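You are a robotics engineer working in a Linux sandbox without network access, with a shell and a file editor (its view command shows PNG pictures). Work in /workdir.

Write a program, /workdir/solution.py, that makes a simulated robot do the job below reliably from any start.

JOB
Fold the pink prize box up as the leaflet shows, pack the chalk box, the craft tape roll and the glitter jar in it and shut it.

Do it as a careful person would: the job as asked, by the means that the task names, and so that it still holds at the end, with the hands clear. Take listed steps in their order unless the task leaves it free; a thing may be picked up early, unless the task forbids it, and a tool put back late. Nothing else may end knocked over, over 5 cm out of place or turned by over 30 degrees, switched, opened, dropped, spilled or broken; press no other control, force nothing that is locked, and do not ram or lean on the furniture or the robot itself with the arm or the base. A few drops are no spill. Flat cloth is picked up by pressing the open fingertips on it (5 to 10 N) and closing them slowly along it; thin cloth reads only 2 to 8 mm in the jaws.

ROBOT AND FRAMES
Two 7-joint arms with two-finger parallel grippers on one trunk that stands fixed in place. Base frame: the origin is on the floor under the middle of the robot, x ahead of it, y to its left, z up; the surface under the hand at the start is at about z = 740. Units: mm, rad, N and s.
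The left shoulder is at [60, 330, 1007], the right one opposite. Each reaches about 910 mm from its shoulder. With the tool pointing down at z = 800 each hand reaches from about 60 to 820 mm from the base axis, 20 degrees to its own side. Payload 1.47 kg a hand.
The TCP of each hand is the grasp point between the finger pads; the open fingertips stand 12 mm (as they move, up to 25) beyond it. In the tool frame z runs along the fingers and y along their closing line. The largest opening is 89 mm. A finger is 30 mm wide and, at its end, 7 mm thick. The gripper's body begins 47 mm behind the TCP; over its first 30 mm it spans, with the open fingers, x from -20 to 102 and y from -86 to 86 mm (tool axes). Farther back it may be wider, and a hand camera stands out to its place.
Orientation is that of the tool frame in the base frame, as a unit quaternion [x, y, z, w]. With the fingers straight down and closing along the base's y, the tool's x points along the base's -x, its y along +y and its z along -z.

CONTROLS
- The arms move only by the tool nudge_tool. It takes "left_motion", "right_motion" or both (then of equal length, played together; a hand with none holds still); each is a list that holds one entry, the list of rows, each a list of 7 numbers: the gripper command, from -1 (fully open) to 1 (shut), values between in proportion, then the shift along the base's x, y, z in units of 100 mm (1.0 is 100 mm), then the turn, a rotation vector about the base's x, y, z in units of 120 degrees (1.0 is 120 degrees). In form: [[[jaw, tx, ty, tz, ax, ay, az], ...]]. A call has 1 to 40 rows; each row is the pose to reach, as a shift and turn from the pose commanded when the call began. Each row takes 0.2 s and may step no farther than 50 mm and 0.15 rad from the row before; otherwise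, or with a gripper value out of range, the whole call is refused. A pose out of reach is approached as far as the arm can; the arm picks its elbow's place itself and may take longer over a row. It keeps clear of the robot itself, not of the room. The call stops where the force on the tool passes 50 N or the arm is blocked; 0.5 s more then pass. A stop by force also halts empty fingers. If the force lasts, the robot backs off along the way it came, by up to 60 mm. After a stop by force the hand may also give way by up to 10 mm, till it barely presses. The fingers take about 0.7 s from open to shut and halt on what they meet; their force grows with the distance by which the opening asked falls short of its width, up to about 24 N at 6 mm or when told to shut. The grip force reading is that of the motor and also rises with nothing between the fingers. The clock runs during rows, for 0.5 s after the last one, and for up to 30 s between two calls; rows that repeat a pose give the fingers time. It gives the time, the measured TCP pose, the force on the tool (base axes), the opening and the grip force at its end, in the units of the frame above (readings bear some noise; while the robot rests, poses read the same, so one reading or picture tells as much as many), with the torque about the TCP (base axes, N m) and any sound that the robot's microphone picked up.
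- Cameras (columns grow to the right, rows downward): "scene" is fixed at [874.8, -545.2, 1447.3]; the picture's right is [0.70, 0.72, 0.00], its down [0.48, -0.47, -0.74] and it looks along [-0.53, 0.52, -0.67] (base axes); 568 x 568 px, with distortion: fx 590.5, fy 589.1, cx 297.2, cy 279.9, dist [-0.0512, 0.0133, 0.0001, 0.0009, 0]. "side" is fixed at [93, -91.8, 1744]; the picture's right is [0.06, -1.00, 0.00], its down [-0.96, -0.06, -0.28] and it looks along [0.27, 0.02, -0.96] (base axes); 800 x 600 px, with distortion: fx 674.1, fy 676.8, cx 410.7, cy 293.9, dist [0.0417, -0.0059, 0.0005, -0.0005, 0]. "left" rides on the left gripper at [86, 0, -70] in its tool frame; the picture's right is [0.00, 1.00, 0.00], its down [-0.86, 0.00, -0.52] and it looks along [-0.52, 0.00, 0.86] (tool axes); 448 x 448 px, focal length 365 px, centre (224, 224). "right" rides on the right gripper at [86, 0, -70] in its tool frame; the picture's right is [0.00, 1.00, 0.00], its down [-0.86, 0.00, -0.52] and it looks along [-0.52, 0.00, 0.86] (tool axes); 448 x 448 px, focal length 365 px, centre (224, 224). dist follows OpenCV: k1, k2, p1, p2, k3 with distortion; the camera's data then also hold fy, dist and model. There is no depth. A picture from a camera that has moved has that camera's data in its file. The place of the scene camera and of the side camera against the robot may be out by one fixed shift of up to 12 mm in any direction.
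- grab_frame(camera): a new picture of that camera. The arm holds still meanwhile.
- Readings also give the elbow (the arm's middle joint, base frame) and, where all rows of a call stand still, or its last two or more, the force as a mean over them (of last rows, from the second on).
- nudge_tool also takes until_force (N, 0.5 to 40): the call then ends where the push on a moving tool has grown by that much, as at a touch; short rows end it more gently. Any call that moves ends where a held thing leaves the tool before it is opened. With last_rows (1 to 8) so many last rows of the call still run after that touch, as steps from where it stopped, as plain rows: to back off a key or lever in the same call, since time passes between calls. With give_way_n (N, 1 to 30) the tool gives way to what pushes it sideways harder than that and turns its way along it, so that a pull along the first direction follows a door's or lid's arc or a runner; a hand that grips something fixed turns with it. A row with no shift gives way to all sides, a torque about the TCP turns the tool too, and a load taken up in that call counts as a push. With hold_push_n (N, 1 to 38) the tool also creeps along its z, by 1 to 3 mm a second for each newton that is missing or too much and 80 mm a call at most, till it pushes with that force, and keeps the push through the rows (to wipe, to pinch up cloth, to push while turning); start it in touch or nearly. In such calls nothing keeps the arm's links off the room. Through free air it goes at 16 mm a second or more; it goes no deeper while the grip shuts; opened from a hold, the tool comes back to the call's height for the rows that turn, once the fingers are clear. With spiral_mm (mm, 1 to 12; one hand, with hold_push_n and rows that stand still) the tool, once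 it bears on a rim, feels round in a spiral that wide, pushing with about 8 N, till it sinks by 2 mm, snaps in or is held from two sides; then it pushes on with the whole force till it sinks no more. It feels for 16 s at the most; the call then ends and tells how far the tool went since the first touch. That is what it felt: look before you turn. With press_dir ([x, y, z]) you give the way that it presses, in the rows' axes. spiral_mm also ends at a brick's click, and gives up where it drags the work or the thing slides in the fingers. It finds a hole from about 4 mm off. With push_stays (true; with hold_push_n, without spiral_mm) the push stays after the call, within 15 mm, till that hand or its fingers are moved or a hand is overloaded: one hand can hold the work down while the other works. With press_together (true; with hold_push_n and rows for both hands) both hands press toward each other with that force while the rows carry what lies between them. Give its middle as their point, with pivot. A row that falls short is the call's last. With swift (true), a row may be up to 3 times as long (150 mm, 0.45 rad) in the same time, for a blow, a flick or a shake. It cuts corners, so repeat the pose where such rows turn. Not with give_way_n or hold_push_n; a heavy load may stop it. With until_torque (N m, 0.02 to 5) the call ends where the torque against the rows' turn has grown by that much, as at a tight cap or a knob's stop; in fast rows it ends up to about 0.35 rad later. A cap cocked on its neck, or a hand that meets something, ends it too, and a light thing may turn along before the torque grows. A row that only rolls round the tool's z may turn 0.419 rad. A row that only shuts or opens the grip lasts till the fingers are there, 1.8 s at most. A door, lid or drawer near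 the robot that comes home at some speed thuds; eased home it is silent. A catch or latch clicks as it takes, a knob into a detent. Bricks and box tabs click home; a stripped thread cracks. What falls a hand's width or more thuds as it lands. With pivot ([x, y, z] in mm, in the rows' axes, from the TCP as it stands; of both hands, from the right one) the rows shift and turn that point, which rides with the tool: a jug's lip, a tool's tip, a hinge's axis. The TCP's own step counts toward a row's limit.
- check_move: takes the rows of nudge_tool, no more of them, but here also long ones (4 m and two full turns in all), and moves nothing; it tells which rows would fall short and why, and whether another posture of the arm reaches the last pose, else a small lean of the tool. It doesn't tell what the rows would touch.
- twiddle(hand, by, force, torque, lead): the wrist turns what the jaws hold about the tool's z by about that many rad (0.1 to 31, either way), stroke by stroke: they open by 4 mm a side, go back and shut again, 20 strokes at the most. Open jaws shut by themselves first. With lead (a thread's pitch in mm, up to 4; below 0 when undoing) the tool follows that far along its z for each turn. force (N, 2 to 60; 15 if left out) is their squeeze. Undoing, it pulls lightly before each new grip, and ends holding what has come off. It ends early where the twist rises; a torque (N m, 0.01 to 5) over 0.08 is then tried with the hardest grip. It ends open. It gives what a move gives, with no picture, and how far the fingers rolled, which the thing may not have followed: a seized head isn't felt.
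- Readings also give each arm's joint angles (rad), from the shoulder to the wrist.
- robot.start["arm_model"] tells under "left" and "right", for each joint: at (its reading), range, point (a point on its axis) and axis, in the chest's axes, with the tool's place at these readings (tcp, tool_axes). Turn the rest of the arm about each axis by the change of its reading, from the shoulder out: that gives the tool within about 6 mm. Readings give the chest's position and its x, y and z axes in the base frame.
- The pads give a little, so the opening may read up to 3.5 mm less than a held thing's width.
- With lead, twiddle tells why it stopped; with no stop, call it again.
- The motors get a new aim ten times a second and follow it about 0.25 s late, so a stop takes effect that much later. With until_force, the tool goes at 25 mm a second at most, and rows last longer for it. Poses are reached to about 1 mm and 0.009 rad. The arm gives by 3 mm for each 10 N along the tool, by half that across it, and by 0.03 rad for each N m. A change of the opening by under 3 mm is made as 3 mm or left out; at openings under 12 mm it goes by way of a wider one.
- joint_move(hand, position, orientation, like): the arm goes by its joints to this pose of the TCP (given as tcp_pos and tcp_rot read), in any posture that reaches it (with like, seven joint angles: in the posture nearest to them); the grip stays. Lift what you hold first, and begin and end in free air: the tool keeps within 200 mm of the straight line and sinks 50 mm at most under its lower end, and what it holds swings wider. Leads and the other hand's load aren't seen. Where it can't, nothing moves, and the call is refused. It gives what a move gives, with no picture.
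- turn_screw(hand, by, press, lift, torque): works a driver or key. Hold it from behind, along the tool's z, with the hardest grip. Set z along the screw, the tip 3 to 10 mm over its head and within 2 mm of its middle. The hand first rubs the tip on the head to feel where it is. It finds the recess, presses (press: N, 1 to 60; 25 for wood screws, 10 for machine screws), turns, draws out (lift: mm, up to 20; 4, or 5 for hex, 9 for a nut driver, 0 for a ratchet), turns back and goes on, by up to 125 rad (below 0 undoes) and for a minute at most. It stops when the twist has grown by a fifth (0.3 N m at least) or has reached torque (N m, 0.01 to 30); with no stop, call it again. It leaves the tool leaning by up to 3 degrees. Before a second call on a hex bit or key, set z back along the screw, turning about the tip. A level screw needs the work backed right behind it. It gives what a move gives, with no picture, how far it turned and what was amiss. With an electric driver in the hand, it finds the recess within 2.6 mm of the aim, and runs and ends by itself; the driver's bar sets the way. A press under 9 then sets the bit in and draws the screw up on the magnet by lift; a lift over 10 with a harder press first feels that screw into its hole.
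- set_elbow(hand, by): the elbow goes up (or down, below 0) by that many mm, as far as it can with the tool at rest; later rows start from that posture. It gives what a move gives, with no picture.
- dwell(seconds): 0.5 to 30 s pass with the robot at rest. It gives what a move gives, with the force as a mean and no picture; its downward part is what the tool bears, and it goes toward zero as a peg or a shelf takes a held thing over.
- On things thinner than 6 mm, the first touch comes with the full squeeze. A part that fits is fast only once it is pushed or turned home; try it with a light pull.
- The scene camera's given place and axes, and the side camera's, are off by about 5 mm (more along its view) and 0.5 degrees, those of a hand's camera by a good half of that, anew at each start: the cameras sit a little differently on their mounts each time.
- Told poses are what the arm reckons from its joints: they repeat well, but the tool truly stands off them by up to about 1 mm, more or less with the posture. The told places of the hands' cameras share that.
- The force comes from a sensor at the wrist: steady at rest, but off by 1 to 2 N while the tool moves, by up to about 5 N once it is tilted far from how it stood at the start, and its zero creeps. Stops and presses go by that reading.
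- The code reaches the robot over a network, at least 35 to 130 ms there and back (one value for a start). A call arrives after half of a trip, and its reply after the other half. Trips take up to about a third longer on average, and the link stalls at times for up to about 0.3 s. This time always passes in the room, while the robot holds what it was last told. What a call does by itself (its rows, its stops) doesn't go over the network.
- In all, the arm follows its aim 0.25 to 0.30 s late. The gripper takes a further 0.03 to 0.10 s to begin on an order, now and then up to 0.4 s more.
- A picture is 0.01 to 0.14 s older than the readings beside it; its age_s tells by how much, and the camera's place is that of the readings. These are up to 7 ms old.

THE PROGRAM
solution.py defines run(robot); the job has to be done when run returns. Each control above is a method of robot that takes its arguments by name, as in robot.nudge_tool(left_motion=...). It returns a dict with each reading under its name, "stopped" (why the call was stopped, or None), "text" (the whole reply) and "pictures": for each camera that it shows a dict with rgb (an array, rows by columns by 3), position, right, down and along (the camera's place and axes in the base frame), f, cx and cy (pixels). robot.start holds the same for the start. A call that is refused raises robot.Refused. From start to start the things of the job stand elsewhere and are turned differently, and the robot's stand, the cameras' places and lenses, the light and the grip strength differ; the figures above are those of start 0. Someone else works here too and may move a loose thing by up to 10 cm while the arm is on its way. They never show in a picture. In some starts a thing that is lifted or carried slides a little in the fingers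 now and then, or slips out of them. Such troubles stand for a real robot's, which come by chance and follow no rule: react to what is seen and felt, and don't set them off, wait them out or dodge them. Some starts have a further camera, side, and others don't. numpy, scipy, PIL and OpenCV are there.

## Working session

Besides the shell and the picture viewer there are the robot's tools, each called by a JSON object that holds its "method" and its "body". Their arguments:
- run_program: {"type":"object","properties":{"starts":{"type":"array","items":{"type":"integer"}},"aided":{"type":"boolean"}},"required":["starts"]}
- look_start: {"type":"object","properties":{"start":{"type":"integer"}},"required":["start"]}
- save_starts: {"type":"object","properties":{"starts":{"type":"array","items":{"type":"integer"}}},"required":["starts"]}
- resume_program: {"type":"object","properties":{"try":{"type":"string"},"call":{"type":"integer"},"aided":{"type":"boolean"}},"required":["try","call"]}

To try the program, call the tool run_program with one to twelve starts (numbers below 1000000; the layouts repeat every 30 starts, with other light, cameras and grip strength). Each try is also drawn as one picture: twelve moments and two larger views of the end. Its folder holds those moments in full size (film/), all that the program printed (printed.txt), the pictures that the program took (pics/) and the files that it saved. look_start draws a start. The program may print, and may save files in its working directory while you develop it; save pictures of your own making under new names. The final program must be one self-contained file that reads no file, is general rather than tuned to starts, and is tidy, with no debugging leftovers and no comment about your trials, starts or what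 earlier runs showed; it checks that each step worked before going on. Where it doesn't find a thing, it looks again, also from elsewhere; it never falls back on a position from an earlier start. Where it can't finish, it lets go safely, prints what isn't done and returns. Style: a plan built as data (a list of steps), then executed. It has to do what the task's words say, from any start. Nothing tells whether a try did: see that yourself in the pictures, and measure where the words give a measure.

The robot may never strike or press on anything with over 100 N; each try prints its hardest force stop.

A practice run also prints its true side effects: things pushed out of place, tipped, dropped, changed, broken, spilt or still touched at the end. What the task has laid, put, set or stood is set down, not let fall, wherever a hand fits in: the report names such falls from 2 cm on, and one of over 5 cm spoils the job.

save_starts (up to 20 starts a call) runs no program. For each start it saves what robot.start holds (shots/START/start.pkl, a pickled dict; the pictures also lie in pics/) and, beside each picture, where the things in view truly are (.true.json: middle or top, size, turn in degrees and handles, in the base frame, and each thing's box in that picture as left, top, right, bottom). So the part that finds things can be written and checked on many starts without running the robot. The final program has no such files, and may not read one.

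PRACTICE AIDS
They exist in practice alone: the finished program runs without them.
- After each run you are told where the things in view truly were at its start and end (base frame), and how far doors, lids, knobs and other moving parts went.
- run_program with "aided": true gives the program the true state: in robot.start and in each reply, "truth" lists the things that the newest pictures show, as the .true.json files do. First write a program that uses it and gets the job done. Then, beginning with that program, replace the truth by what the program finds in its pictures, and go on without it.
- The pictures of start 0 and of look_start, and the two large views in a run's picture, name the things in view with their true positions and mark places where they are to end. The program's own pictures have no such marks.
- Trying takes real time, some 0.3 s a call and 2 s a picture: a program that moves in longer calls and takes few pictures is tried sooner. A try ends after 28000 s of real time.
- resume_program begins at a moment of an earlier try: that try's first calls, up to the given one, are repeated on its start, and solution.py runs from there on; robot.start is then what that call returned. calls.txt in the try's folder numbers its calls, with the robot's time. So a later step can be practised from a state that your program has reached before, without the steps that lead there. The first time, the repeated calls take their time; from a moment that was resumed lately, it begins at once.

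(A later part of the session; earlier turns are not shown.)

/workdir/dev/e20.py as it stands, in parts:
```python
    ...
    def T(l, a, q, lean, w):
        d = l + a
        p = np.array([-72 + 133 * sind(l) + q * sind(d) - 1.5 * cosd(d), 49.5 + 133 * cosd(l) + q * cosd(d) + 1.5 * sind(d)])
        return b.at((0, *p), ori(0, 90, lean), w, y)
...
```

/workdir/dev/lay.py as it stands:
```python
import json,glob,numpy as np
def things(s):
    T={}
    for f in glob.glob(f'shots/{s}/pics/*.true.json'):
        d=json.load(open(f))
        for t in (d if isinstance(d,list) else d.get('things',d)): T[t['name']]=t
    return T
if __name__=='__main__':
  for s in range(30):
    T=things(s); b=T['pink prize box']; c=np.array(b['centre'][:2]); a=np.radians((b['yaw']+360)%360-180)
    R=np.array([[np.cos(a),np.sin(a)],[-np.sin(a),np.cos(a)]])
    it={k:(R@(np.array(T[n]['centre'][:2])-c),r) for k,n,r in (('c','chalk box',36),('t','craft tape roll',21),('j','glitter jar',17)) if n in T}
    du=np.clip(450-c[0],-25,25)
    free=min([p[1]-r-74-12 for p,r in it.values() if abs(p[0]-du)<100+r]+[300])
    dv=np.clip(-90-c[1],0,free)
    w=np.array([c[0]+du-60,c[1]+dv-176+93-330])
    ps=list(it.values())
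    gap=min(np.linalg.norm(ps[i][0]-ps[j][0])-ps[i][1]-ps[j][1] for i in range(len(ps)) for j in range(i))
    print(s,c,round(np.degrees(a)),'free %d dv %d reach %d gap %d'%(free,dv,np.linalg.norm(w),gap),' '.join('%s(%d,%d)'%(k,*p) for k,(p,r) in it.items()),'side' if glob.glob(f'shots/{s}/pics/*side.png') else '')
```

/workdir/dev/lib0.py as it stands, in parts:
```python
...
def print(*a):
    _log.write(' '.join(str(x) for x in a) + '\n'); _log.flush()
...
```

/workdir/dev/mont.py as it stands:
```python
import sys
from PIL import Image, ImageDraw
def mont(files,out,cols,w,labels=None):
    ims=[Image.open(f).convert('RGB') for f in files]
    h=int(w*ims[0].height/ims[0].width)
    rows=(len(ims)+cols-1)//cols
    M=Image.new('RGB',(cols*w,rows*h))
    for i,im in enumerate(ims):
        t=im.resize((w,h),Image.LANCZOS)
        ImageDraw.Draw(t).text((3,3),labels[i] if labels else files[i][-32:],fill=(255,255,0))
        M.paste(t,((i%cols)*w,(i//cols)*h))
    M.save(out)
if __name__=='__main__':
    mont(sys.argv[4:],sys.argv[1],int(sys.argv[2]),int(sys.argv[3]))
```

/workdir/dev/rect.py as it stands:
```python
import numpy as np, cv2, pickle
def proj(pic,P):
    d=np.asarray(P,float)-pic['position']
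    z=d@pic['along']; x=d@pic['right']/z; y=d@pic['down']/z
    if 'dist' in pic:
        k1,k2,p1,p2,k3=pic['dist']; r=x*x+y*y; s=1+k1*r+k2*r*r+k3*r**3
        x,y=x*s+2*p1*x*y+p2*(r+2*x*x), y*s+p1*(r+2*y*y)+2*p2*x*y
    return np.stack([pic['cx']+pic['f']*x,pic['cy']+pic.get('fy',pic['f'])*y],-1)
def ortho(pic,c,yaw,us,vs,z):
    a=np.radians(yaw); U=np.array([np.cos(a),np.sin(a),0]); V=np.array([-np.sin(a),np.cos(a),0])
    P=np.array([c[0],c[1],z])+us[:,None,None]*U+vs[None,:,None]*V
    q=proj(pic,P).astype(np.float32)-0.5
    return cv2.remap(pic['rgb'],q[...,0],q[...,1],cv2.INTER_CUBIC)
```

```bash
cd /workdir; cut -c1-150 runs/019_start0/log.txt | head -75
```

```text
#5 hold l (1.0,45.0,7.7) e0.5 F(-9.4,10.0,28.2) w0 | ~box=402,-148,749,y179,t0
#6 snap 01 scene ~box=402,-148,749,y179,t0
#11 edge r (-131.6,9.2,-1.0) e4.5 F(-11.5,1.7,4.8) w73 | ~box=403,-149,749,y179,t0
#12 pry r (-115.6,7.0,30.3) e4.5 F(-11.2,-3.6,4.2) w73 | SR=40 ~box=407,-150,749,y180,t0
#14 under r (-134.2,9.2,2.9) e1.0 F(0.4,0.3,0.2) w70 | SR=15
#15 edge r (-126.2,9.1,2.7) e8.8 F(-3.4,0.6,0.7) w71 | 
#16 pry2 r (-115.4,8.9,22.3) e1.8 F(-5.6,1.0,-0.4) w71 | SR=42 ~box=408,-150,749,y180,t0
#17 in r (-97.0,8.9,33.9) e0.7 F(-4.3,-0.7,1.7) w71 | SR=70
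#18 135 r (-59.2,-5.0,30.1) e0.8 F(-2.7,-0.9,1.2) w36 | SR=134
#19 142 r (-56.3,-4.8,27.9) e1.3 F(-6.4,-1.1,5.4) w37 | SR=138 bR=-5 fR=-5
#20 148 r (-54.0,-4.7,25.6) e2.8 F(-6.2,-1.9,9.3) w37 | SR=143 bR=-16 fR=-16
#21 153 r (-52.9,-4.7,23.9) e4.5 F(-5.5,-3.2,11.6) w37 | SR=145 bR=-24 fR=-24
#22 158 r (-51.5,-4.7,21.7) e5.8 F(-5.0,-4.2,15.1) w37 | SR=149 bR=-35 fR=-35
    SR=153 bR=-53 fR=-53 ~box=408,-150,749,y180,t0 (-2.1,-2.1,7.8)
#24 back r (-92.5,-4.5,39.0) e2.0 F(-0.3,0.5,-0.2) w36 | SR=91 bR=-28 fR=-28
#25 up r (-100.3,-5.4,74.6) e0.6 F(0.0,0.1,-0.2) w36 | 
#30 edge r (132.4,9.1,3.5) e4.7 F(12.1,0.3,-0.2) w72 | SL=5
#31 pry r (113.6,8.8,37.2) e7.1 F(8.3,-1.1,5.1) w72 | SL=53 ~box=408,-151,749,y180,t0
#33 under r (135.4,9.5,3.4) e0.8 F(-0.4,0.1,-0.1) w70 | SL=23
#34 edge r (127.9,10.0,5.1) e7.5 F(3.6,-0.1,1.1) w71 | SL=25
#35 pry2 r (111.0,9.9,25.1) e4.6 F(4.6,0.7,0.9) w71 | SL=57
#36 in r (91.0,9.6,34.1) e2.6 F(3.3,1.3,-2.1) w70 | SL=84
#37 135 r (60.3,-4.7,31.9) e1.8 F(3.4,-0.1,0.4) w37 | SL=130
#38 142 r (57.6,-4.7,29.4) e2.8 F(2.9,0.2,2.8) w37 | SL=135 bL=-1 fL=-1
#39 148 r (56.5,-4.6,28.0) e5.1 F(2.0,-1.2,6.7) w37 | SL=137 bL=-5 fL=-5
#40 153 r (56.5,-4.5,25.8) e6.4 F(2.3,-0.4,8.6) w37 | SL=140 bL=-10 fL=-10
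#41 158 r (57.3,-4.4,23.8) e7.9 F(3.3,-0.9,10.1) w38 | SL=142 bL=-16 fL=-16
#42 162 r (58.1,-4.5,21.8) e8.8 F(4.3,-0.9,10.8) w38 | SL=144 bL=-21 fL=-21
    SL=147 SR=91 bL=-28 bR=-28 fL=-28 fR=-28 ~box=408,-151,749,y180,t0 (3.6,-0.8,9.4)
#44 back r (93.3,-5.0,38.9) e1.2 F(-0.4,0.3,-0.4) w36 | SL=87 bL=-13 fL=-13
#45 up r (97.9,-5.4,75.9) e2.2 F(-0.1,0.5,-0.5) w36 | 
#50 hold l (0.9,105.3,7.2) e1.8 F(-5.5,7.5,27.7) w52 | T=1
#51 snap 02 side SL=87 SR=91 T=1 bL=-13 fL=-13 fR=-28 ~box=408,-151,749,y180,t0
#53 fork r (86.5,-106.3,21.0) e1.0 F(0.3,0.5,0.1) w5 | SL=89 bL=0 ~box=409,-152,749,y180,t0
#54 136 r (59.6,-41.1,21.4) e0.8 F(-0.6,-0.4,-0.2) w5 | SL=85 bL=134 ~box=409,-152,750,y180,t0
#56 85 r (48.9,-71.3,21.3) e0.9 F(-0.5,-0.1,0.0) w5 | SL=84 bL=88 ~box=410,-153,750,y180,t0
#57 off r (49.1,-71.2,74.6) e0.9 F(-0.8,0.4,-0.8) w25 | bL=78
#59 snap 03 side SL=84 SR=91 T=1 bR=-28 fL=-13 fR=-28 ~box=410,-153,750,y180,t0
#61 fork r (-86.3,-106.6,21.2) e0.8 F(-0.4,0.2,-0.5) w6 | bR=-1
#62 136 r (-59.7,-41.4,20.6) e1.4 F(0.0,-0.3,-0.1) w6 | SR=88 bR=134 ~box=411,-154,750,y180,t0
#64 85 r (-48.3,-71.4,21.5) e0.7 F(-0.2,0.4,-0.2) w6 | SR=87 bR=85
#65 off r (-48.1,-71.6,74.2) e0.9 F(-0.3,0.2,-0.3) w24 | bR=78
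#67  l (-2.7,108.5,71.9) e15.4 F(-0.2,0.5,-0.3) w48 |  stopped in row 2 (left hand): the held thing left the tool; the comman
#72 hold r (2.4,-129.8,7.5) e1.9 F(-6.4,3.6,29.2) w53 | 
#73 snap 04 scene SL=84 bL=78 bR=78 fL=-13 ~box=411,-154,750,y180,t0
#75 fork l (86.6,106.6,22.4) e0.4 F(0.4,-0.5,-0.1) w7 | SL=88 fL=0 ~box=411,-154,749,y180,t0
#76 136 l (60.1,41.1,23.1) e1.1 F(-0.3,0.0,0.4) w7 | SL=85 fL=131 ~box=412,-154,749,y180,t0
#78 85 l (48.8,71.4,22.0) e0.6 F(0.0,-0.2,0.0) w7 | SL=84 fL=83
#79 off l (47.9,71.6,75.3) e1.0 F(-0.4,-0.7,-0.2) w25 | fL=76
#82 fork l (-86.9,106.3,22.1) e0.5 F(-0.3,-0.3,0.0) w6 | SR=88 fR=0 ~box=412,-155,749,y179,t0
#83 136 l (-60.3,40.8,22.5) e0.8 F(0.4,-0.4,0.5) w6 | SR=84 fR=132 ~box=413,-155,749,y179,t0
#85 85 l (-48.0,71.8,21.7) e0.7 F(0.3,-0.4,-0.1) w6 | fR=83
#86 off l (-48.8,71.7,75.3) e0.5 F(0.2,-0.3,-0.1) w25 | fR=76
#87  r (0.0,-128.0,74.9) e12.9 F(-0.7,-0.0,-0.9) w48 | ~box=413,-155,750,y179,t0 stopped in row 2 (right hand): the held thing left the tool; the comm
#92 hold r (0.5,-34.8,7.9) e0.7 F(-9.0,-1.0,27.3) w0 | ~box=413,-155,749,y180,t0
#93 snap 05 scene SL=84 SR=84 T=1 bL=78 bR=78 fL=76 fR=76 ~box=413,-155,749,y180,t0
#98 edge l (0.1,171.4,-1.3) e1.9 F(-0.9,8.2,1.4) w72 | ~box=414,-155,749,y180,t0
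#99 pry l (0.2,167.5,21.6) e1.1 F(-0.8,7.4,0.9) w72 | F=7 I=7 T=7
#100 72 l (-0.0,100.2,89.0) e5.3 F(0.1,-0.1,0.0) w70 | F=0 I=0 T=0 ~box=415,-155,749,y180,t0
#102 off l (-0.3,179.7,118.3) e0.9 F(0.4,-0.2,-0.3) w70 | 
#103 snap 06 scene SL=84 SR=84 bL=78 bR=78 fL=76 fR=76 ~box=415,-155,749,y180,t0
#104 behind l (0.8,172.5,32.6) e1.1 F(0.1,0.3,0.2) w0 | 
#105 (30, 0) l (0.7,148.3,42.8) e0.9 F(0.2,0.6,0.0) w0 | ~box=416,-155,749,y180,t0
#106 (45, 10) l (0.3,131.4,64.4) e0.7 F(0.2,0.4,0.0) w0 | 
#107 (60, 25) l (0.6,105.8,79.1) e1.1 F(0.3,0.2,0.1) w0 | ~box=416,-155,749,y-180,t0
#108 (80, 40) l (0.8,69.6,82.3) e1.5 F(0.1,0.0,-0.1) w0 | 
#109 (91, 55) l (-0.5,47.6,73.3) e0.9 F(0.3,-0.2,0.1) w0 | 
#110 (91, 75) l (-0.3,41.9,63.1) e0.6 F(0.3,-0.2,0.3) w0 | 
#111 (91, 95) l (-0.4,39.5,51.8) e0.5 F(0.3,-0.3,0.2) w0 | 
#112 open l (-0.2,42.2,52.1) e0.6 F(0.0,-0.2,0.1) w44 | 
#113 (91, 110) l (-0.1,40.0,44.7) e0.8 F(0.3,-0.1,0.2) w36 | 
#114 (91, 125) l (0.1,43.0,37.3) e0.9 F(0.3,-0.2,0.1) w33 | 
#115 (90, 140) l (0.2,48.2,31.5) e1.1 F(0.1,-0.2,0.2) w28 | 
#116 (90, 155) l (0.2,53.8,26.6) e1.0 F(0.2,-0.4,0.2) w22 | 
#117 (90, 168) l (0.4,59.5,23.7) e1.0 F(0.1,-0.3,0.2) w16 | ~box=417,-155,749,y-180,t0
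```

```bash
cd /workdir; cut -c1-150 runs/020_start0/log.txt; cut -c1-150 runs/021_start0/log.txt; cut -c1-150 runs/022_start0/log.txt | head -12
```

```text
#2 snap 01 scene SR=84 T=1 bL=78 bR=78 fL=76 fR=76 ~box=413,-155,750,y179,t0
#4 square r (86.1,-27.3,24.5) e0.8 F(-0.7,0.8,2.1) w3 | SL=90 ~box=413,-154,749,y179,t0
#5 off r (-87.2,-56.8,84.5) e0.7 F(-0.7,0.3,-0.6) w36 | 
#6 pinch r (-87.2,-27.8,24.2) e0.7 F(-0.6,0.1,-0.1) w3 | SR=90 ~box=412,-154,750,y179,t0
#7 tilt r (-86.4,-34.3,34.6) e1.3 F(-1.8,1.1,2.4) w3 | B=13 ~box=413,-156,767,y179,t14
#8 snap 02 scene B=13 SR=90 T=1 bL=78 bR=78 fL=76 fR=76 ~box=413,-156,767,y179,t14
#10 under l (0.2,136.6,53.6) e0.8 F(0.4,0.4,0.1) w50 | 
#11 level l (0.7,123.4,53.3) e0.9 F(0.5,2.3,-1.3) w9 | B=1 F=35 I=6 SR=91 T=8 bR=77 fL=77 fR=87 ~box=414,-156,752,y178,t1
#11 level r (-86.3,-28.4,24.5) e0.7 F(-1.0,-2.8,2.1) w3 | 
#12 90 l (0.8,72.3,73.7) e1.0 F(0.3,0.9,-0.6) w9 | F=83 I=4 SL=80 SR=90 T=5 fL=88 fR=89 ~box=414,-155,750,y178,t1
#13 94 l (0.6,66.2,73.5) e0.8 F(-0.4,1.2,-0.1) w8 | F=89 fL=89 fR=90 ~box=414,-154,750,y179,t1
#15 snap 03 scene B=1 F=89 I=4 SL=80 SR=90 T=5 bL=78 bR=77 fL=89 fR=90 ~box=414,-154,751,y179,t1
#16 off l (0.3,146.6,108.1) e0.4 F(0.4,0.5,0.2) w30 | F=50 I=1 T=1 fL=79 fR=87 ~box=413,-153,750,y179,t1
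#17 behind l (0.4,152.8,54.4) e0.8 F(0.2,0.4,0.1) w0 | F=49 ~box=413,-154,750,y179,t1
#18 (50, 5) l (0.4,127.4,67.3) e0.9 F(0.3,0.8,0.0) w0 | F=56 fL=80 fR=88 ~box=413,-154,751,y179,t1
#19 (65, 25) l (1.0,97.6,81.1) e1.2 F(0.1,0.8,-0.2) w0 | F=77 I=2 T=2 fL=86 fR=89
#20 (80, 40) l (0.3,68.8,80.9) e0.8 F(0.8,2.4,0.2) w0 | F=91 I=8 SL=79 T=9 fL=91 fR=90 ~box=413,-155,751,y179,t1
#21 (91, 55) l (1.0,49.2,73.1) e2.2 F(0.4,4.7,1.7) w0 | I=13 T=34 fL=96 fR=94 ~box=414,-157,750,y178,t1
#22 (91, 75) l (0.9,43.0,64.7) e2.4 F(-0.4,4.4,3.2) w0 | B=0 SL=81 T=50 fL=98 fR=95 ~box=414,-157,750,y178,t0
#23 (91, 90) l (1.4,39.6,57.3) e2.9 F(-0.0,2.5,4.1) w0 | SL=84 T=65
#24 open l (0.4,78.9,50.9) e2.6 F(0.4,-0.8,3.1) w43 | F=89 I=10 SL=86 T=72 fL=94 fR=90 ~box=413,-155,749,y179,t0
#25 (91, 110) l (0.7,73.0,42.4) e3.6 F(0.4,-0.2,4.3) w34 | F=90 SL=89 T=86 fL=95
#26 (91, 125) l (0.7,72.8,37.2) e4.2 F(-0.3,-0.6,4.5) w32 | I=11 SL=90 T=97 fL=91
#27 (90, 140) l (1.4,72.3,33.5) e5.2 F(-0.1,-0.4,5.9) w28 | I=24 T=98 fL=90 ~box=413,-155,750,y179,t0
#28 (90, 155) l (1.6,75.0,30.8) e5.0 F(-0.5,3.5,8.7) w17 | F=91 I=56 ~box=413,-155,749,y179,t0
#29 (90, 168) l (0.7,72.1,27.7) e5.4 F(-0.7,-1.5,6.8) w18 | F=90 I=58 ~box=413,-155,750,y179,t0
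#30 snap 04 scene F=90 I=58 SL=90 SR=90 T=98 bL=78 bR=77 fL=90 fR=90 ~box=413,-155,750,y179,t0
#31 pinch l (0.9,65.0,27.9) e7.0 F(-0.2,-1.1,8.6) w17 | F=89 I=61 T=97 ~box=413,-154,749,y179,t0
#33 open l (0.3,66.6,24.2) e3.1 F(0.1,-2.3,3.1) w30 | F=88 I=53 ~box=413,-154,750,y179,t0
#34 up l (0.7,68.5,100.5) e1.0 F(0.2,-0.1,0.0) w30 | F=52 I=34 SL=88 T=57 fL=85 fR=87
#35 snap 05 left F=52 I=34 SL=88 SR=90 T=57 bL=78 bR=77 fL=85 fR=87 ~box=413,-154,750,y179,t0
#36 snap 06 scene F=52 I=34 SL=88 SR=90 T=57 bL=78 bR=77 fL=85 fR=87 ~box=413,-154,750,y179,t0
#1 snap 01 scene F=90 I=11 SL=90 SR=90 T=97 bL=78 bR=77 fL=91 fR=90 ~box=413,-155,749,y179,t0
#2 ease l (0.4,57.9,33.4) e1.8 F(-0.3,-0.3,7.4) w32 | I=24 T=98 fL=90
#3 down l (-0.7,59.3,10.8) e2.3 F(0.1,-2.1,3.1) w32 | I=51 ~box=413,-154,749,y179,t0
#4 in l (-1.2,62.3,8.4) e2.8 F(-0.0,-3.3,3.1) w26 | I=59 ~box=413,-153,749,y179,t0
#5 in l (-1.1,64.4,8.5) e1.4 F(-1.4,-2.8,5.8) w23 | F=89 I=70 T=91
#6 in l (-1.2,66.4,8.6) e2.1 F(-1.2,-3.3,6.4) w20 | I=84 T=82
#7 pinch l (-0.7,70.1,8.8) e1.7 F(-1.8,1.6,8.2) w9 | F=90 I=109 T=71 ~box=413,-153,750,y179,t0
19.5
#8 pull l (-1.0,70.8,9.6) e5.8 F(-0.0,-3.0,-0.7) w9 | 
#10 snap 02 scene F=90 I=109 SL=90 SR=90 T=71 bL=78 bR=77 fL=90 fR=90 ~box=413,-153,750,y179,t0
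#11 open l (-0.6,70.4,10.0) e5.5 F(0.2,-0.5,0.1) w30 | I=103 T=76 ~box=413,-154,750,y179,t0
#12 up l (-0.1,69.9,99.9) e0.8 F(0.4,-0.4,-0.3) w30 | I=102 T=77
#13 snap 03 left F=90 I=102 SL=90 SR=90 T=77 bL=78 bR=77 fL=90 fR=90 ~box=413,-154,750,y179,t0
#14 snap 04 scene F=90 I=102 SL=90 SR=90 T=77 bL=78 bR=77 fL=90 fR=90 ~box=413,-154,750,y179,t0
#1 snap 01 scene F=90 I=102 SL=90 SR=90 T=77 bL=78 bR=77 fL=90 fR=90 ~box=413,-154,750,y179,t0
#3 5 l (0.3,67.2,50.6) e6.7 F(0.1,0.5,1.2) w0 | I=98 T=81 heard: click, click
#4 press l (0.6,66.0,49.9) e1.3 F(-3.7,3.0,13.4) w0 | F=91 I=97 T=82
#5 10 l (0.3,66.6,49.6) e15.7 F(-0.5,-0.5,1.9) w0 | F=89 I=88 T=91
#6 press l (0.5,65.3,48.9) e1.4 F(-6.1,5.0,19.6) w0 | F=91 ~box=413,-154,749,y179,t0
#7 10 l (0.5,66.8,49.5) e16.7 F(-0.2,-0.3,2.8) w0 | F=89 I=85 T=94 ~box=413,-154,750,y179,t0
#8 press l (0.3,65.9,48.9) e1.1 F(-5.4,4.6,18.6) w0 | F=91 ~box=413,-154,749,y179,t0
#9 press l (1.2,65.1,48.6) e1.2 F(-9.0,9.2,31.8) w0 | 
t: 278.3
left_tcp_pos: [415.3, -88.8, 821.6]
left_tcp_rot: [1.0, -0.01, 0.001, 0.002]
left_contact_force: [-8.8, 9.4, 31.8]
```

```bash
cd /workdir; grep -n "left_tcp_pos'" runs/022_start0/log.txt | cut -c1-600; cat > /tmp/c.py <<'E'
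import sys; sys.path.insert(0,'dev')
import pickle,numpy as np,cv2,json
from rect import proj
from lay import things
ims=[];its=[]
for s in range(30):
    d=pickle.load(open(f'shots/{s}/start.pkl','rb')); T=things(s)
    p=d['pictures']['right']; c=p['rgb'].astype(np.float32)
    m=c[...,0]-c[...,1]+0.7*(c[...,2]-c[...,1])
    if s in (1,3,5,7,9,11,13,15,19,21,24,28):
        n=cv2.GaussianBlur(m,(0,0),1)/(cv2.GaussianBlur(c.mean(2),(0,0),1)+25)
        ims.append(np.hstack([cv2.resize(p['rgb'][:,:,::-1],(224,224),interpolation=cv2.INTER_AREA),cv2.resize(cv2.cvtColor(np.clip(n*500+64,0,255).astype(np.uint8),cv2.COLOR_GRAY2BGR),(224,224),interpolation=cv2.INTER_AREA)]))
    p=d['pictures']['left']
    for n in ('chalk box','craft tape roll','glitter jar'):
        q=proj(p,T[n]['centre'])
        if (q>45).all() and (q<403).all() and not (q[1]>280):
            x,y=q.astype(int); its.append((n,cv2.resize(p['rgb'][y-45:y+45,x-45:x+45,::-1],(135,135),interpolation=cv2.INTER_CUBIC)))
cv2.imwrite('dev/m1.png',np.vstack([np.hstack(ims[i:i+3]) for i in range(0,12,3)]))
its=[i for n,i in sorted(its,key=lambda t:t[0])]
while len(its)%10: its.append(its[0]*0)
cv2.imwrite('dev/m2.png',np.vstack([np.hstack(its[i:i+10]) for i in range(0,len(its),10)]))
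E
python3 /tmp/c.py
```

```text
31:['stopped', 'text', 't', 'left_tcp_pos', 'left_tcp_rot', 'left_contact_force', 'left_mean force', 'left_moment', 'left_gripper_width', 'left_grip_force', 'left_joint angles', 'left_elbow', 'right_tcp_pos', 'right_tcp_rot', 'right_contact_force', 'right_mean force', 'right_moment', 'right_gripper_width', 'right_grip_force', 'right_joint angles', 'right_elbow', "left joints allow a turn about the tool's z of", 'chest position', 'chest axes', 'truth', 'pictures']
```

View /workdir/dev/m1.png

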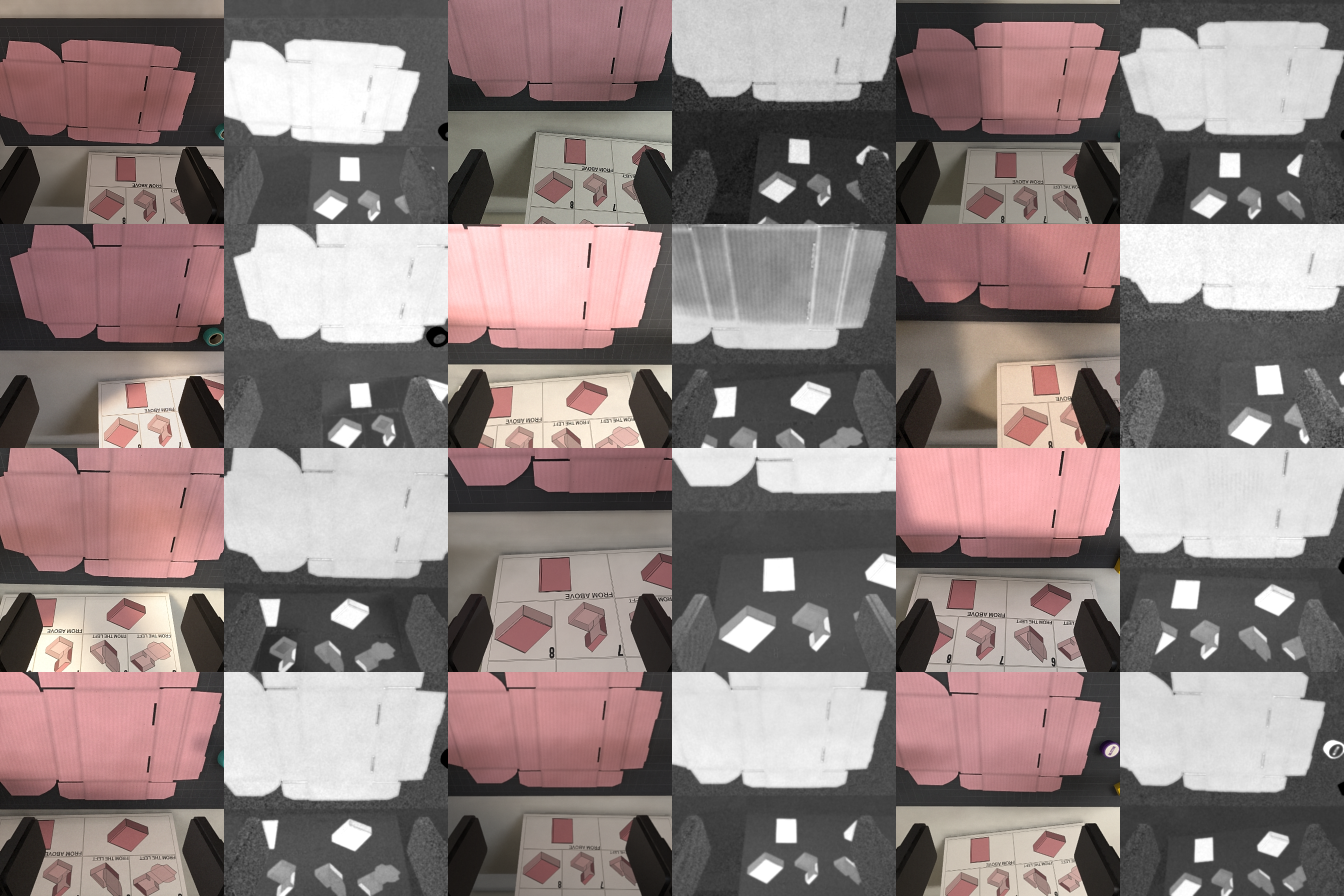

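View /workdir/dev/m2.png

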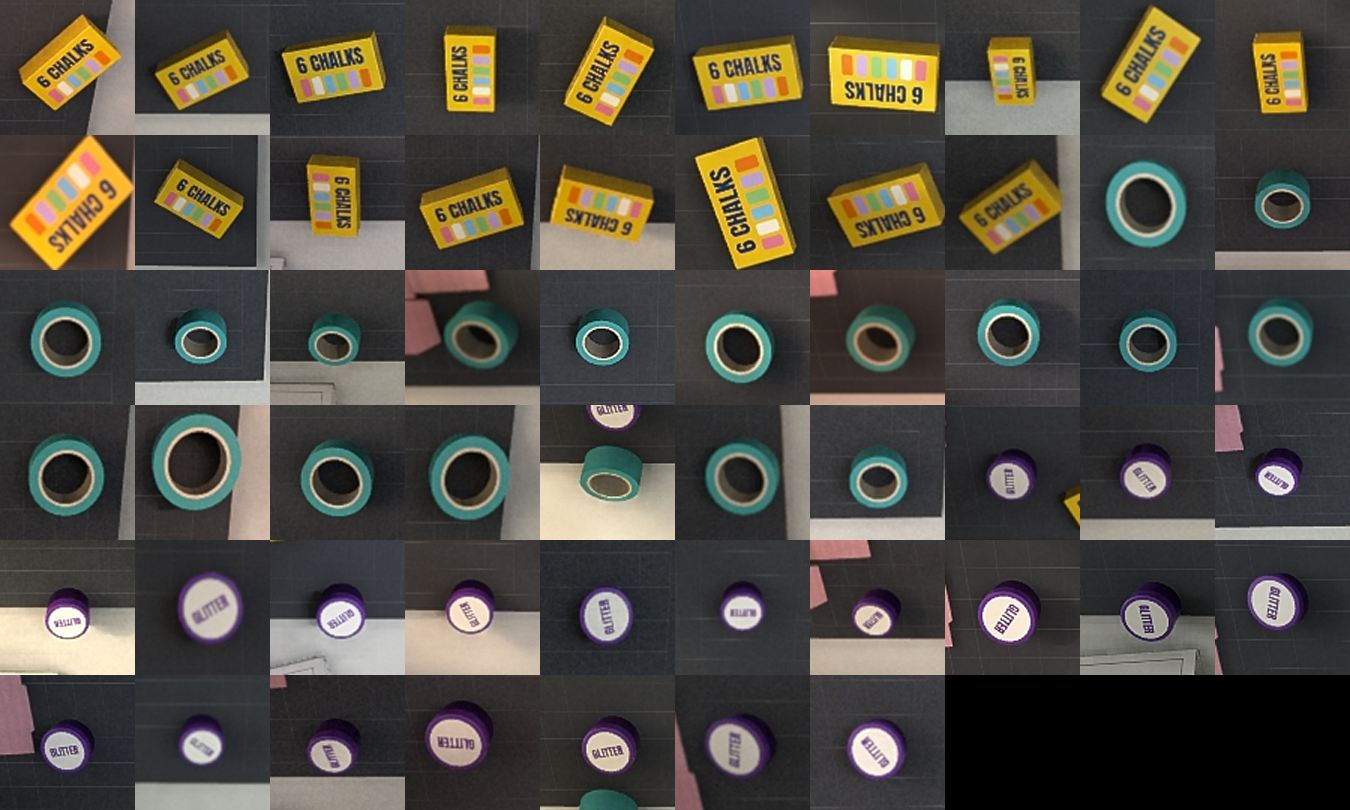

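```bash
cd /workdir; cat > /tmp/c.py <<'E'
import sys; sys.path.insert(0,'dev')
import pickle,numpy as np,cv2,glob
def wb(rgb):
    c=cv2.GaussianBlur(rgb.astype(np.float32),(0,0),2)[::4,::4].reshape(-1,3)
    c=c[(c.min(1)>20)&(c.max(1)<245)]
    l=np.log(c[:,[0,2]]/c[:,1:2]); p=l[:,0]+0.7*l[:,1]
    k=p<np.percentile(p,5)+0.15
    return np.exp(np.median(l[k],0)).round(2),round(k.mean(),2), np.round(np.percentile(p,[2,10,50,90]),2)
for f in sorted(glob.glob('runs/008_start0/v_*left.png'))+sorted(glob.glob('runs/0[12]*/v_*left.png')):
    print(f,wb(cv2.imread(f)[:,:,::-1]))
for s in range(30):
    d=pickle.load(open(f'shots/{s}/start.pkl','rb'))
    print(s,wb(d['pictures']['left']['rgb']),wb(d['pictures']['right']['rgb']))
E
python3 /tmp/c.py | sed 's/array//g; s/np.float64//g; s/, dtype=float32//g'; python3 dev/mont.py dev/m1.png 4 336 runs/008_start0/v_0[1357]_left.png runs/0[12]*/v_*left.png runs/008_start0/v_09_right.png
```

```text
runs/008_start0/v_01_left.png (([1.04, 0.94]), (0.78), ([-0.05, -0.04,  0.  ,  0.35]))
runs/008_start0/v_02_left.png (([1.03, 0.94]), (0.78), ([-0.06, -0.04,  0.  ,  0.35]))
runs/008_start0/v_03_left.png (([1.03, 0.95]), (0.77), ([-0.06, -0.04,  0.  ,  0.35]))
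runs/008_start0/v_04_left.png (([1.04, 0.95]), (0.76), ([-0.05, -0.04,  0.01,  0.35]))
runs/008_start0/v_05_left.png (([1.03, 0.95]), (0.75), ([-0.05, -0.03,  0.01,  0.36]))
runs/008_start0/v_06_left.png (([1.03, 0.95]), (0.78), ([-0.06, -0.04,  0.01,  0.36]))
runs/008_start0/v_07_left.png (([1.03, 0.95]), (0.77), ([-0.05, -0.04,  0.01,  0.36]))
runs/008_start0/v_08_left.png (([1.03, 0.95]), (0.78), ([-0.05, -0.04,  0.01,  0.36]))
runs/014_start0/v_04_left.png (([1.06, 0.89]), (0.17), ([-0.04, -0.02,  0.38,  0.42]))
runs/017_start0/v_07_left.png (([1.07, 0.95]), (0.15), ([-0.  ,  0.08,  0.41,  0.47]))
runs/018_start0/v_07_left.png (([1.  , 1.04]), (0.47), ([-0.01,  0.02,  0.25,  0.49]))
runs/019_start0/v_08_left.png (([1.02, 0.99]), (0.3), ([-0.01,  0.01,  0.37,  0.44]))
runs/020_start0/v_05_left.png (([1.  , 1.03]), (0.46), ([-0.01,  0.01,  0.32,  0.45]))
runs/021_start0/v_03_left.png (([1.  , 1.04]), (0.58), ([-0.01,  0.01,  0.05,  0.47]))
runs/022_start0/v_02_left.png (([1.  , 1.04]), (0.32), ([0.01, 0.02, 0.42, 0.52]))
0 (([1.02, 0.95]), (0.93), ([-0.03, -0.02, -0.01,  0.03])) (([1.05, 0.93]), (0.49), ([-0.04, -0.03,  0.14,  0.35]))
1 (([1.1 , 0.96]), (0.86), ([-0.01,  0.04,  0.08,  0.42])) (([1.09, 0.94]), (0.6), ([0.  , 0.02, 0.08, 0.44]))
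2 (([1.02, 0.96]), (0.89), ([-0.04, -0.02, -0.01,  0.17])) (([1.05, 0.94]), (0.61), ([-0.02, -0.01,  0.03,  0.38]))
3 (([1.04, 0.94]), (0.91), ([-0.02, -0.01, -0.  ,  0.07])) (([1.  , 0.93]), (0.54), ([-0.09, -0.07, -0.01,  0.34]))
4 (([0.99, 0.99]), (0.88), ([-0.07, -0.02, -0.01,  0.18])) (([1.03, 0.99]), (0.44), ([-0.04,  0.  ,  0.38,  0.41]))
5 (([1.03, 0.92]), (0.92), ([-0.06, -0.04, -0.02,  0.04])) (([1.03, 0.94]), (0.51), ([-0.06, -0.02,  0.07,  0.39]))
6 (([1.04, 0.9 ]), (0.88), ([-0.08, -0.05, -0.03,  0.3 ])) (([1.16, 0.84]), (0.49), ([-0.  ,  0.01,  0.17,  0.4 ]))
7 (([1.05, 0.94]), (0.93), ([-0.02, -0.01,  0.  ,  0.05])) (([1.07, 0.95]), (0.5), ([0.  , 0.02, 0.15, 0.43]))
8 (([1., 1.]), (0.87), ([-0.01, -0.  ,  0.02,  0.35])) (([1.02, 0.98]), (0.51), ([-0.02, -0.01,  0.09,  0.39]))
9 (([1.02, 0.92]), (1.0), ([-0.37, -0.04, -0.04, -0.01])) (([1.06, 0.92]), (0.72), ([-0.03, -0.01,  0.02,  0.34]))
10 (([1.  , 0.98]), (0.89), ([-0.1 , -0.02, -0.01,  0.16])) (([0.99, 1.  ]), (0.36), ([-0.04, -0.02,  0.35,  0.37]))
11 (([1.08, 0.93]), (0.93), ([0.01, 0.01, 0.02, 0.08])) (([1.12, 0.9 ]), (0.58), ([0.  , 0.02, 0.08, 0.43]))
12 (([1.  , 0.96]), (0.88), ([-0.08, -0.05, -0.03,  0.3 ])) (([1.04, 0.92]), (0.53), ([-0.04, -0.02,  0.06,  0.39]))
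13 (([1.  , 0.95]), (0.83), ([-0.11, -0.04, -0.02,  0.33])) (([1.05, 0.92]), (0.38), ([-0.03, -0.  ,  0.33,  0.35]))
14 (([1.07, 0.92]), (0.92), ([-0.03,  0.  ,  0.01,  0.07])) (([1.16, 0.88]), (0.42), ([0.03, 0.05, 0.39, 0.42]))
15 (([1.22, 0.87]), (0.96), ([-0.12,  0.09,  0.1 ,  0.16])) (([1.06, 0.96]), (0.7), ([-0.  ,  0.01,  0.04,  0.41]))
16 (([1.07, 0.92]), (0.87), ([-0.  ,  0.  ,  0.03,  0.33])) (([1.06, 0.93]), (0.46), ([-0.03, -0.01,  0.33,  0.36]))
17 (([1.  , 0.94]), (0.98), ([-0.06, -0.06, -0.05, -0.02])) (([1.03, 0.97]), (0.52), ([-0.03, -0.02,  0.1 ,  0.38]))
18 (([1.  , 0.97]), (0.94), ([-0.05, -0.03, -0.02,  0.02])) (([1.07, 0.93]), (0.5), ([-0.01, -0.  ,  0.15,  0.39]))
19 (([1.04, 0.99]), (0.9), ([-0.01,  0.02,  0.03,  0.13])) (([1.06, 0.96]), (0.6), ([-0.01,  0.01,  0.07,  0.4 ]))
20 (([0.98, 1.01]), (0.88), ([-0.06, -0.02, -0.01,  0.27])) (([1.08, 0.95]), (0.51), ([0.01, 0.02, 0.13, 0.42]))
21 (([0.98, 0.96]), (0.85), ([-0.07, -0.06, -0.04,  0.31])) (([1.08, 0.94]), (0.41), ([-0.01,  0.02,  0.35,  0.38]))
22 (([1.05, 0.95]), (0.91), ([-0.01,  0.  ,  0.02,  0.1 ])) (([1.05, 0.95]), (0.41), ([-0.01,  0.01,  0.37,  0.41]))
23 (([1.13, 0.91]), (0.93), ([0.04, 0.05, 0.06, 0.13])) (([1.08, 0.93]), (0.5), ([-0.01,  0.01,  0.14,  0.42]))
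24 (([1.04, 0.95]), (0.91), ([-0.13, -0.  ,  0.01,  0.09])) (([1.06, 0.95]), (0.49), ([-0.01,  0.  ,  0.18,  0.39]))
25 (([1.07, 0.92]), (0.88), ([-0.12,  0.  ,  0.02,  0.2 ])) (([1.01, 0.96]), (0.7), ([-0.07, -0.05, -0.  ,  0.38]))
26 (([1.04, 0.91]), (0.97), ([-0.3 , -0.04, -0.03, -0.  ])) (([1.07, 0.89]), (0.52), ([-0.03, -0.03,  0.08,  0.34]))
27 (([1.01, 0.96]), (0.95), ([-0.3 , -0.02, -0.02,  0.02])) (([1.05, 0.97]), (0.47), ([-0.  ,  0.02,  0.35,  0.41]))
28 (([1.04, 0.93]), (0.97), ([-0.1 , -0.02, -0.01,  0.03])) (([1.05, 0.93]), (0.5), ([-0.02, -0.01,  0.13,  0.36]))
29 (([1.04, 0.97]), (0.9), ([-0.  ,  0.01,  0.02,  0.12])) (([1.09, 0.93]), (0.46), ([0.01, 0.03, 0.35, 0.41]))
```

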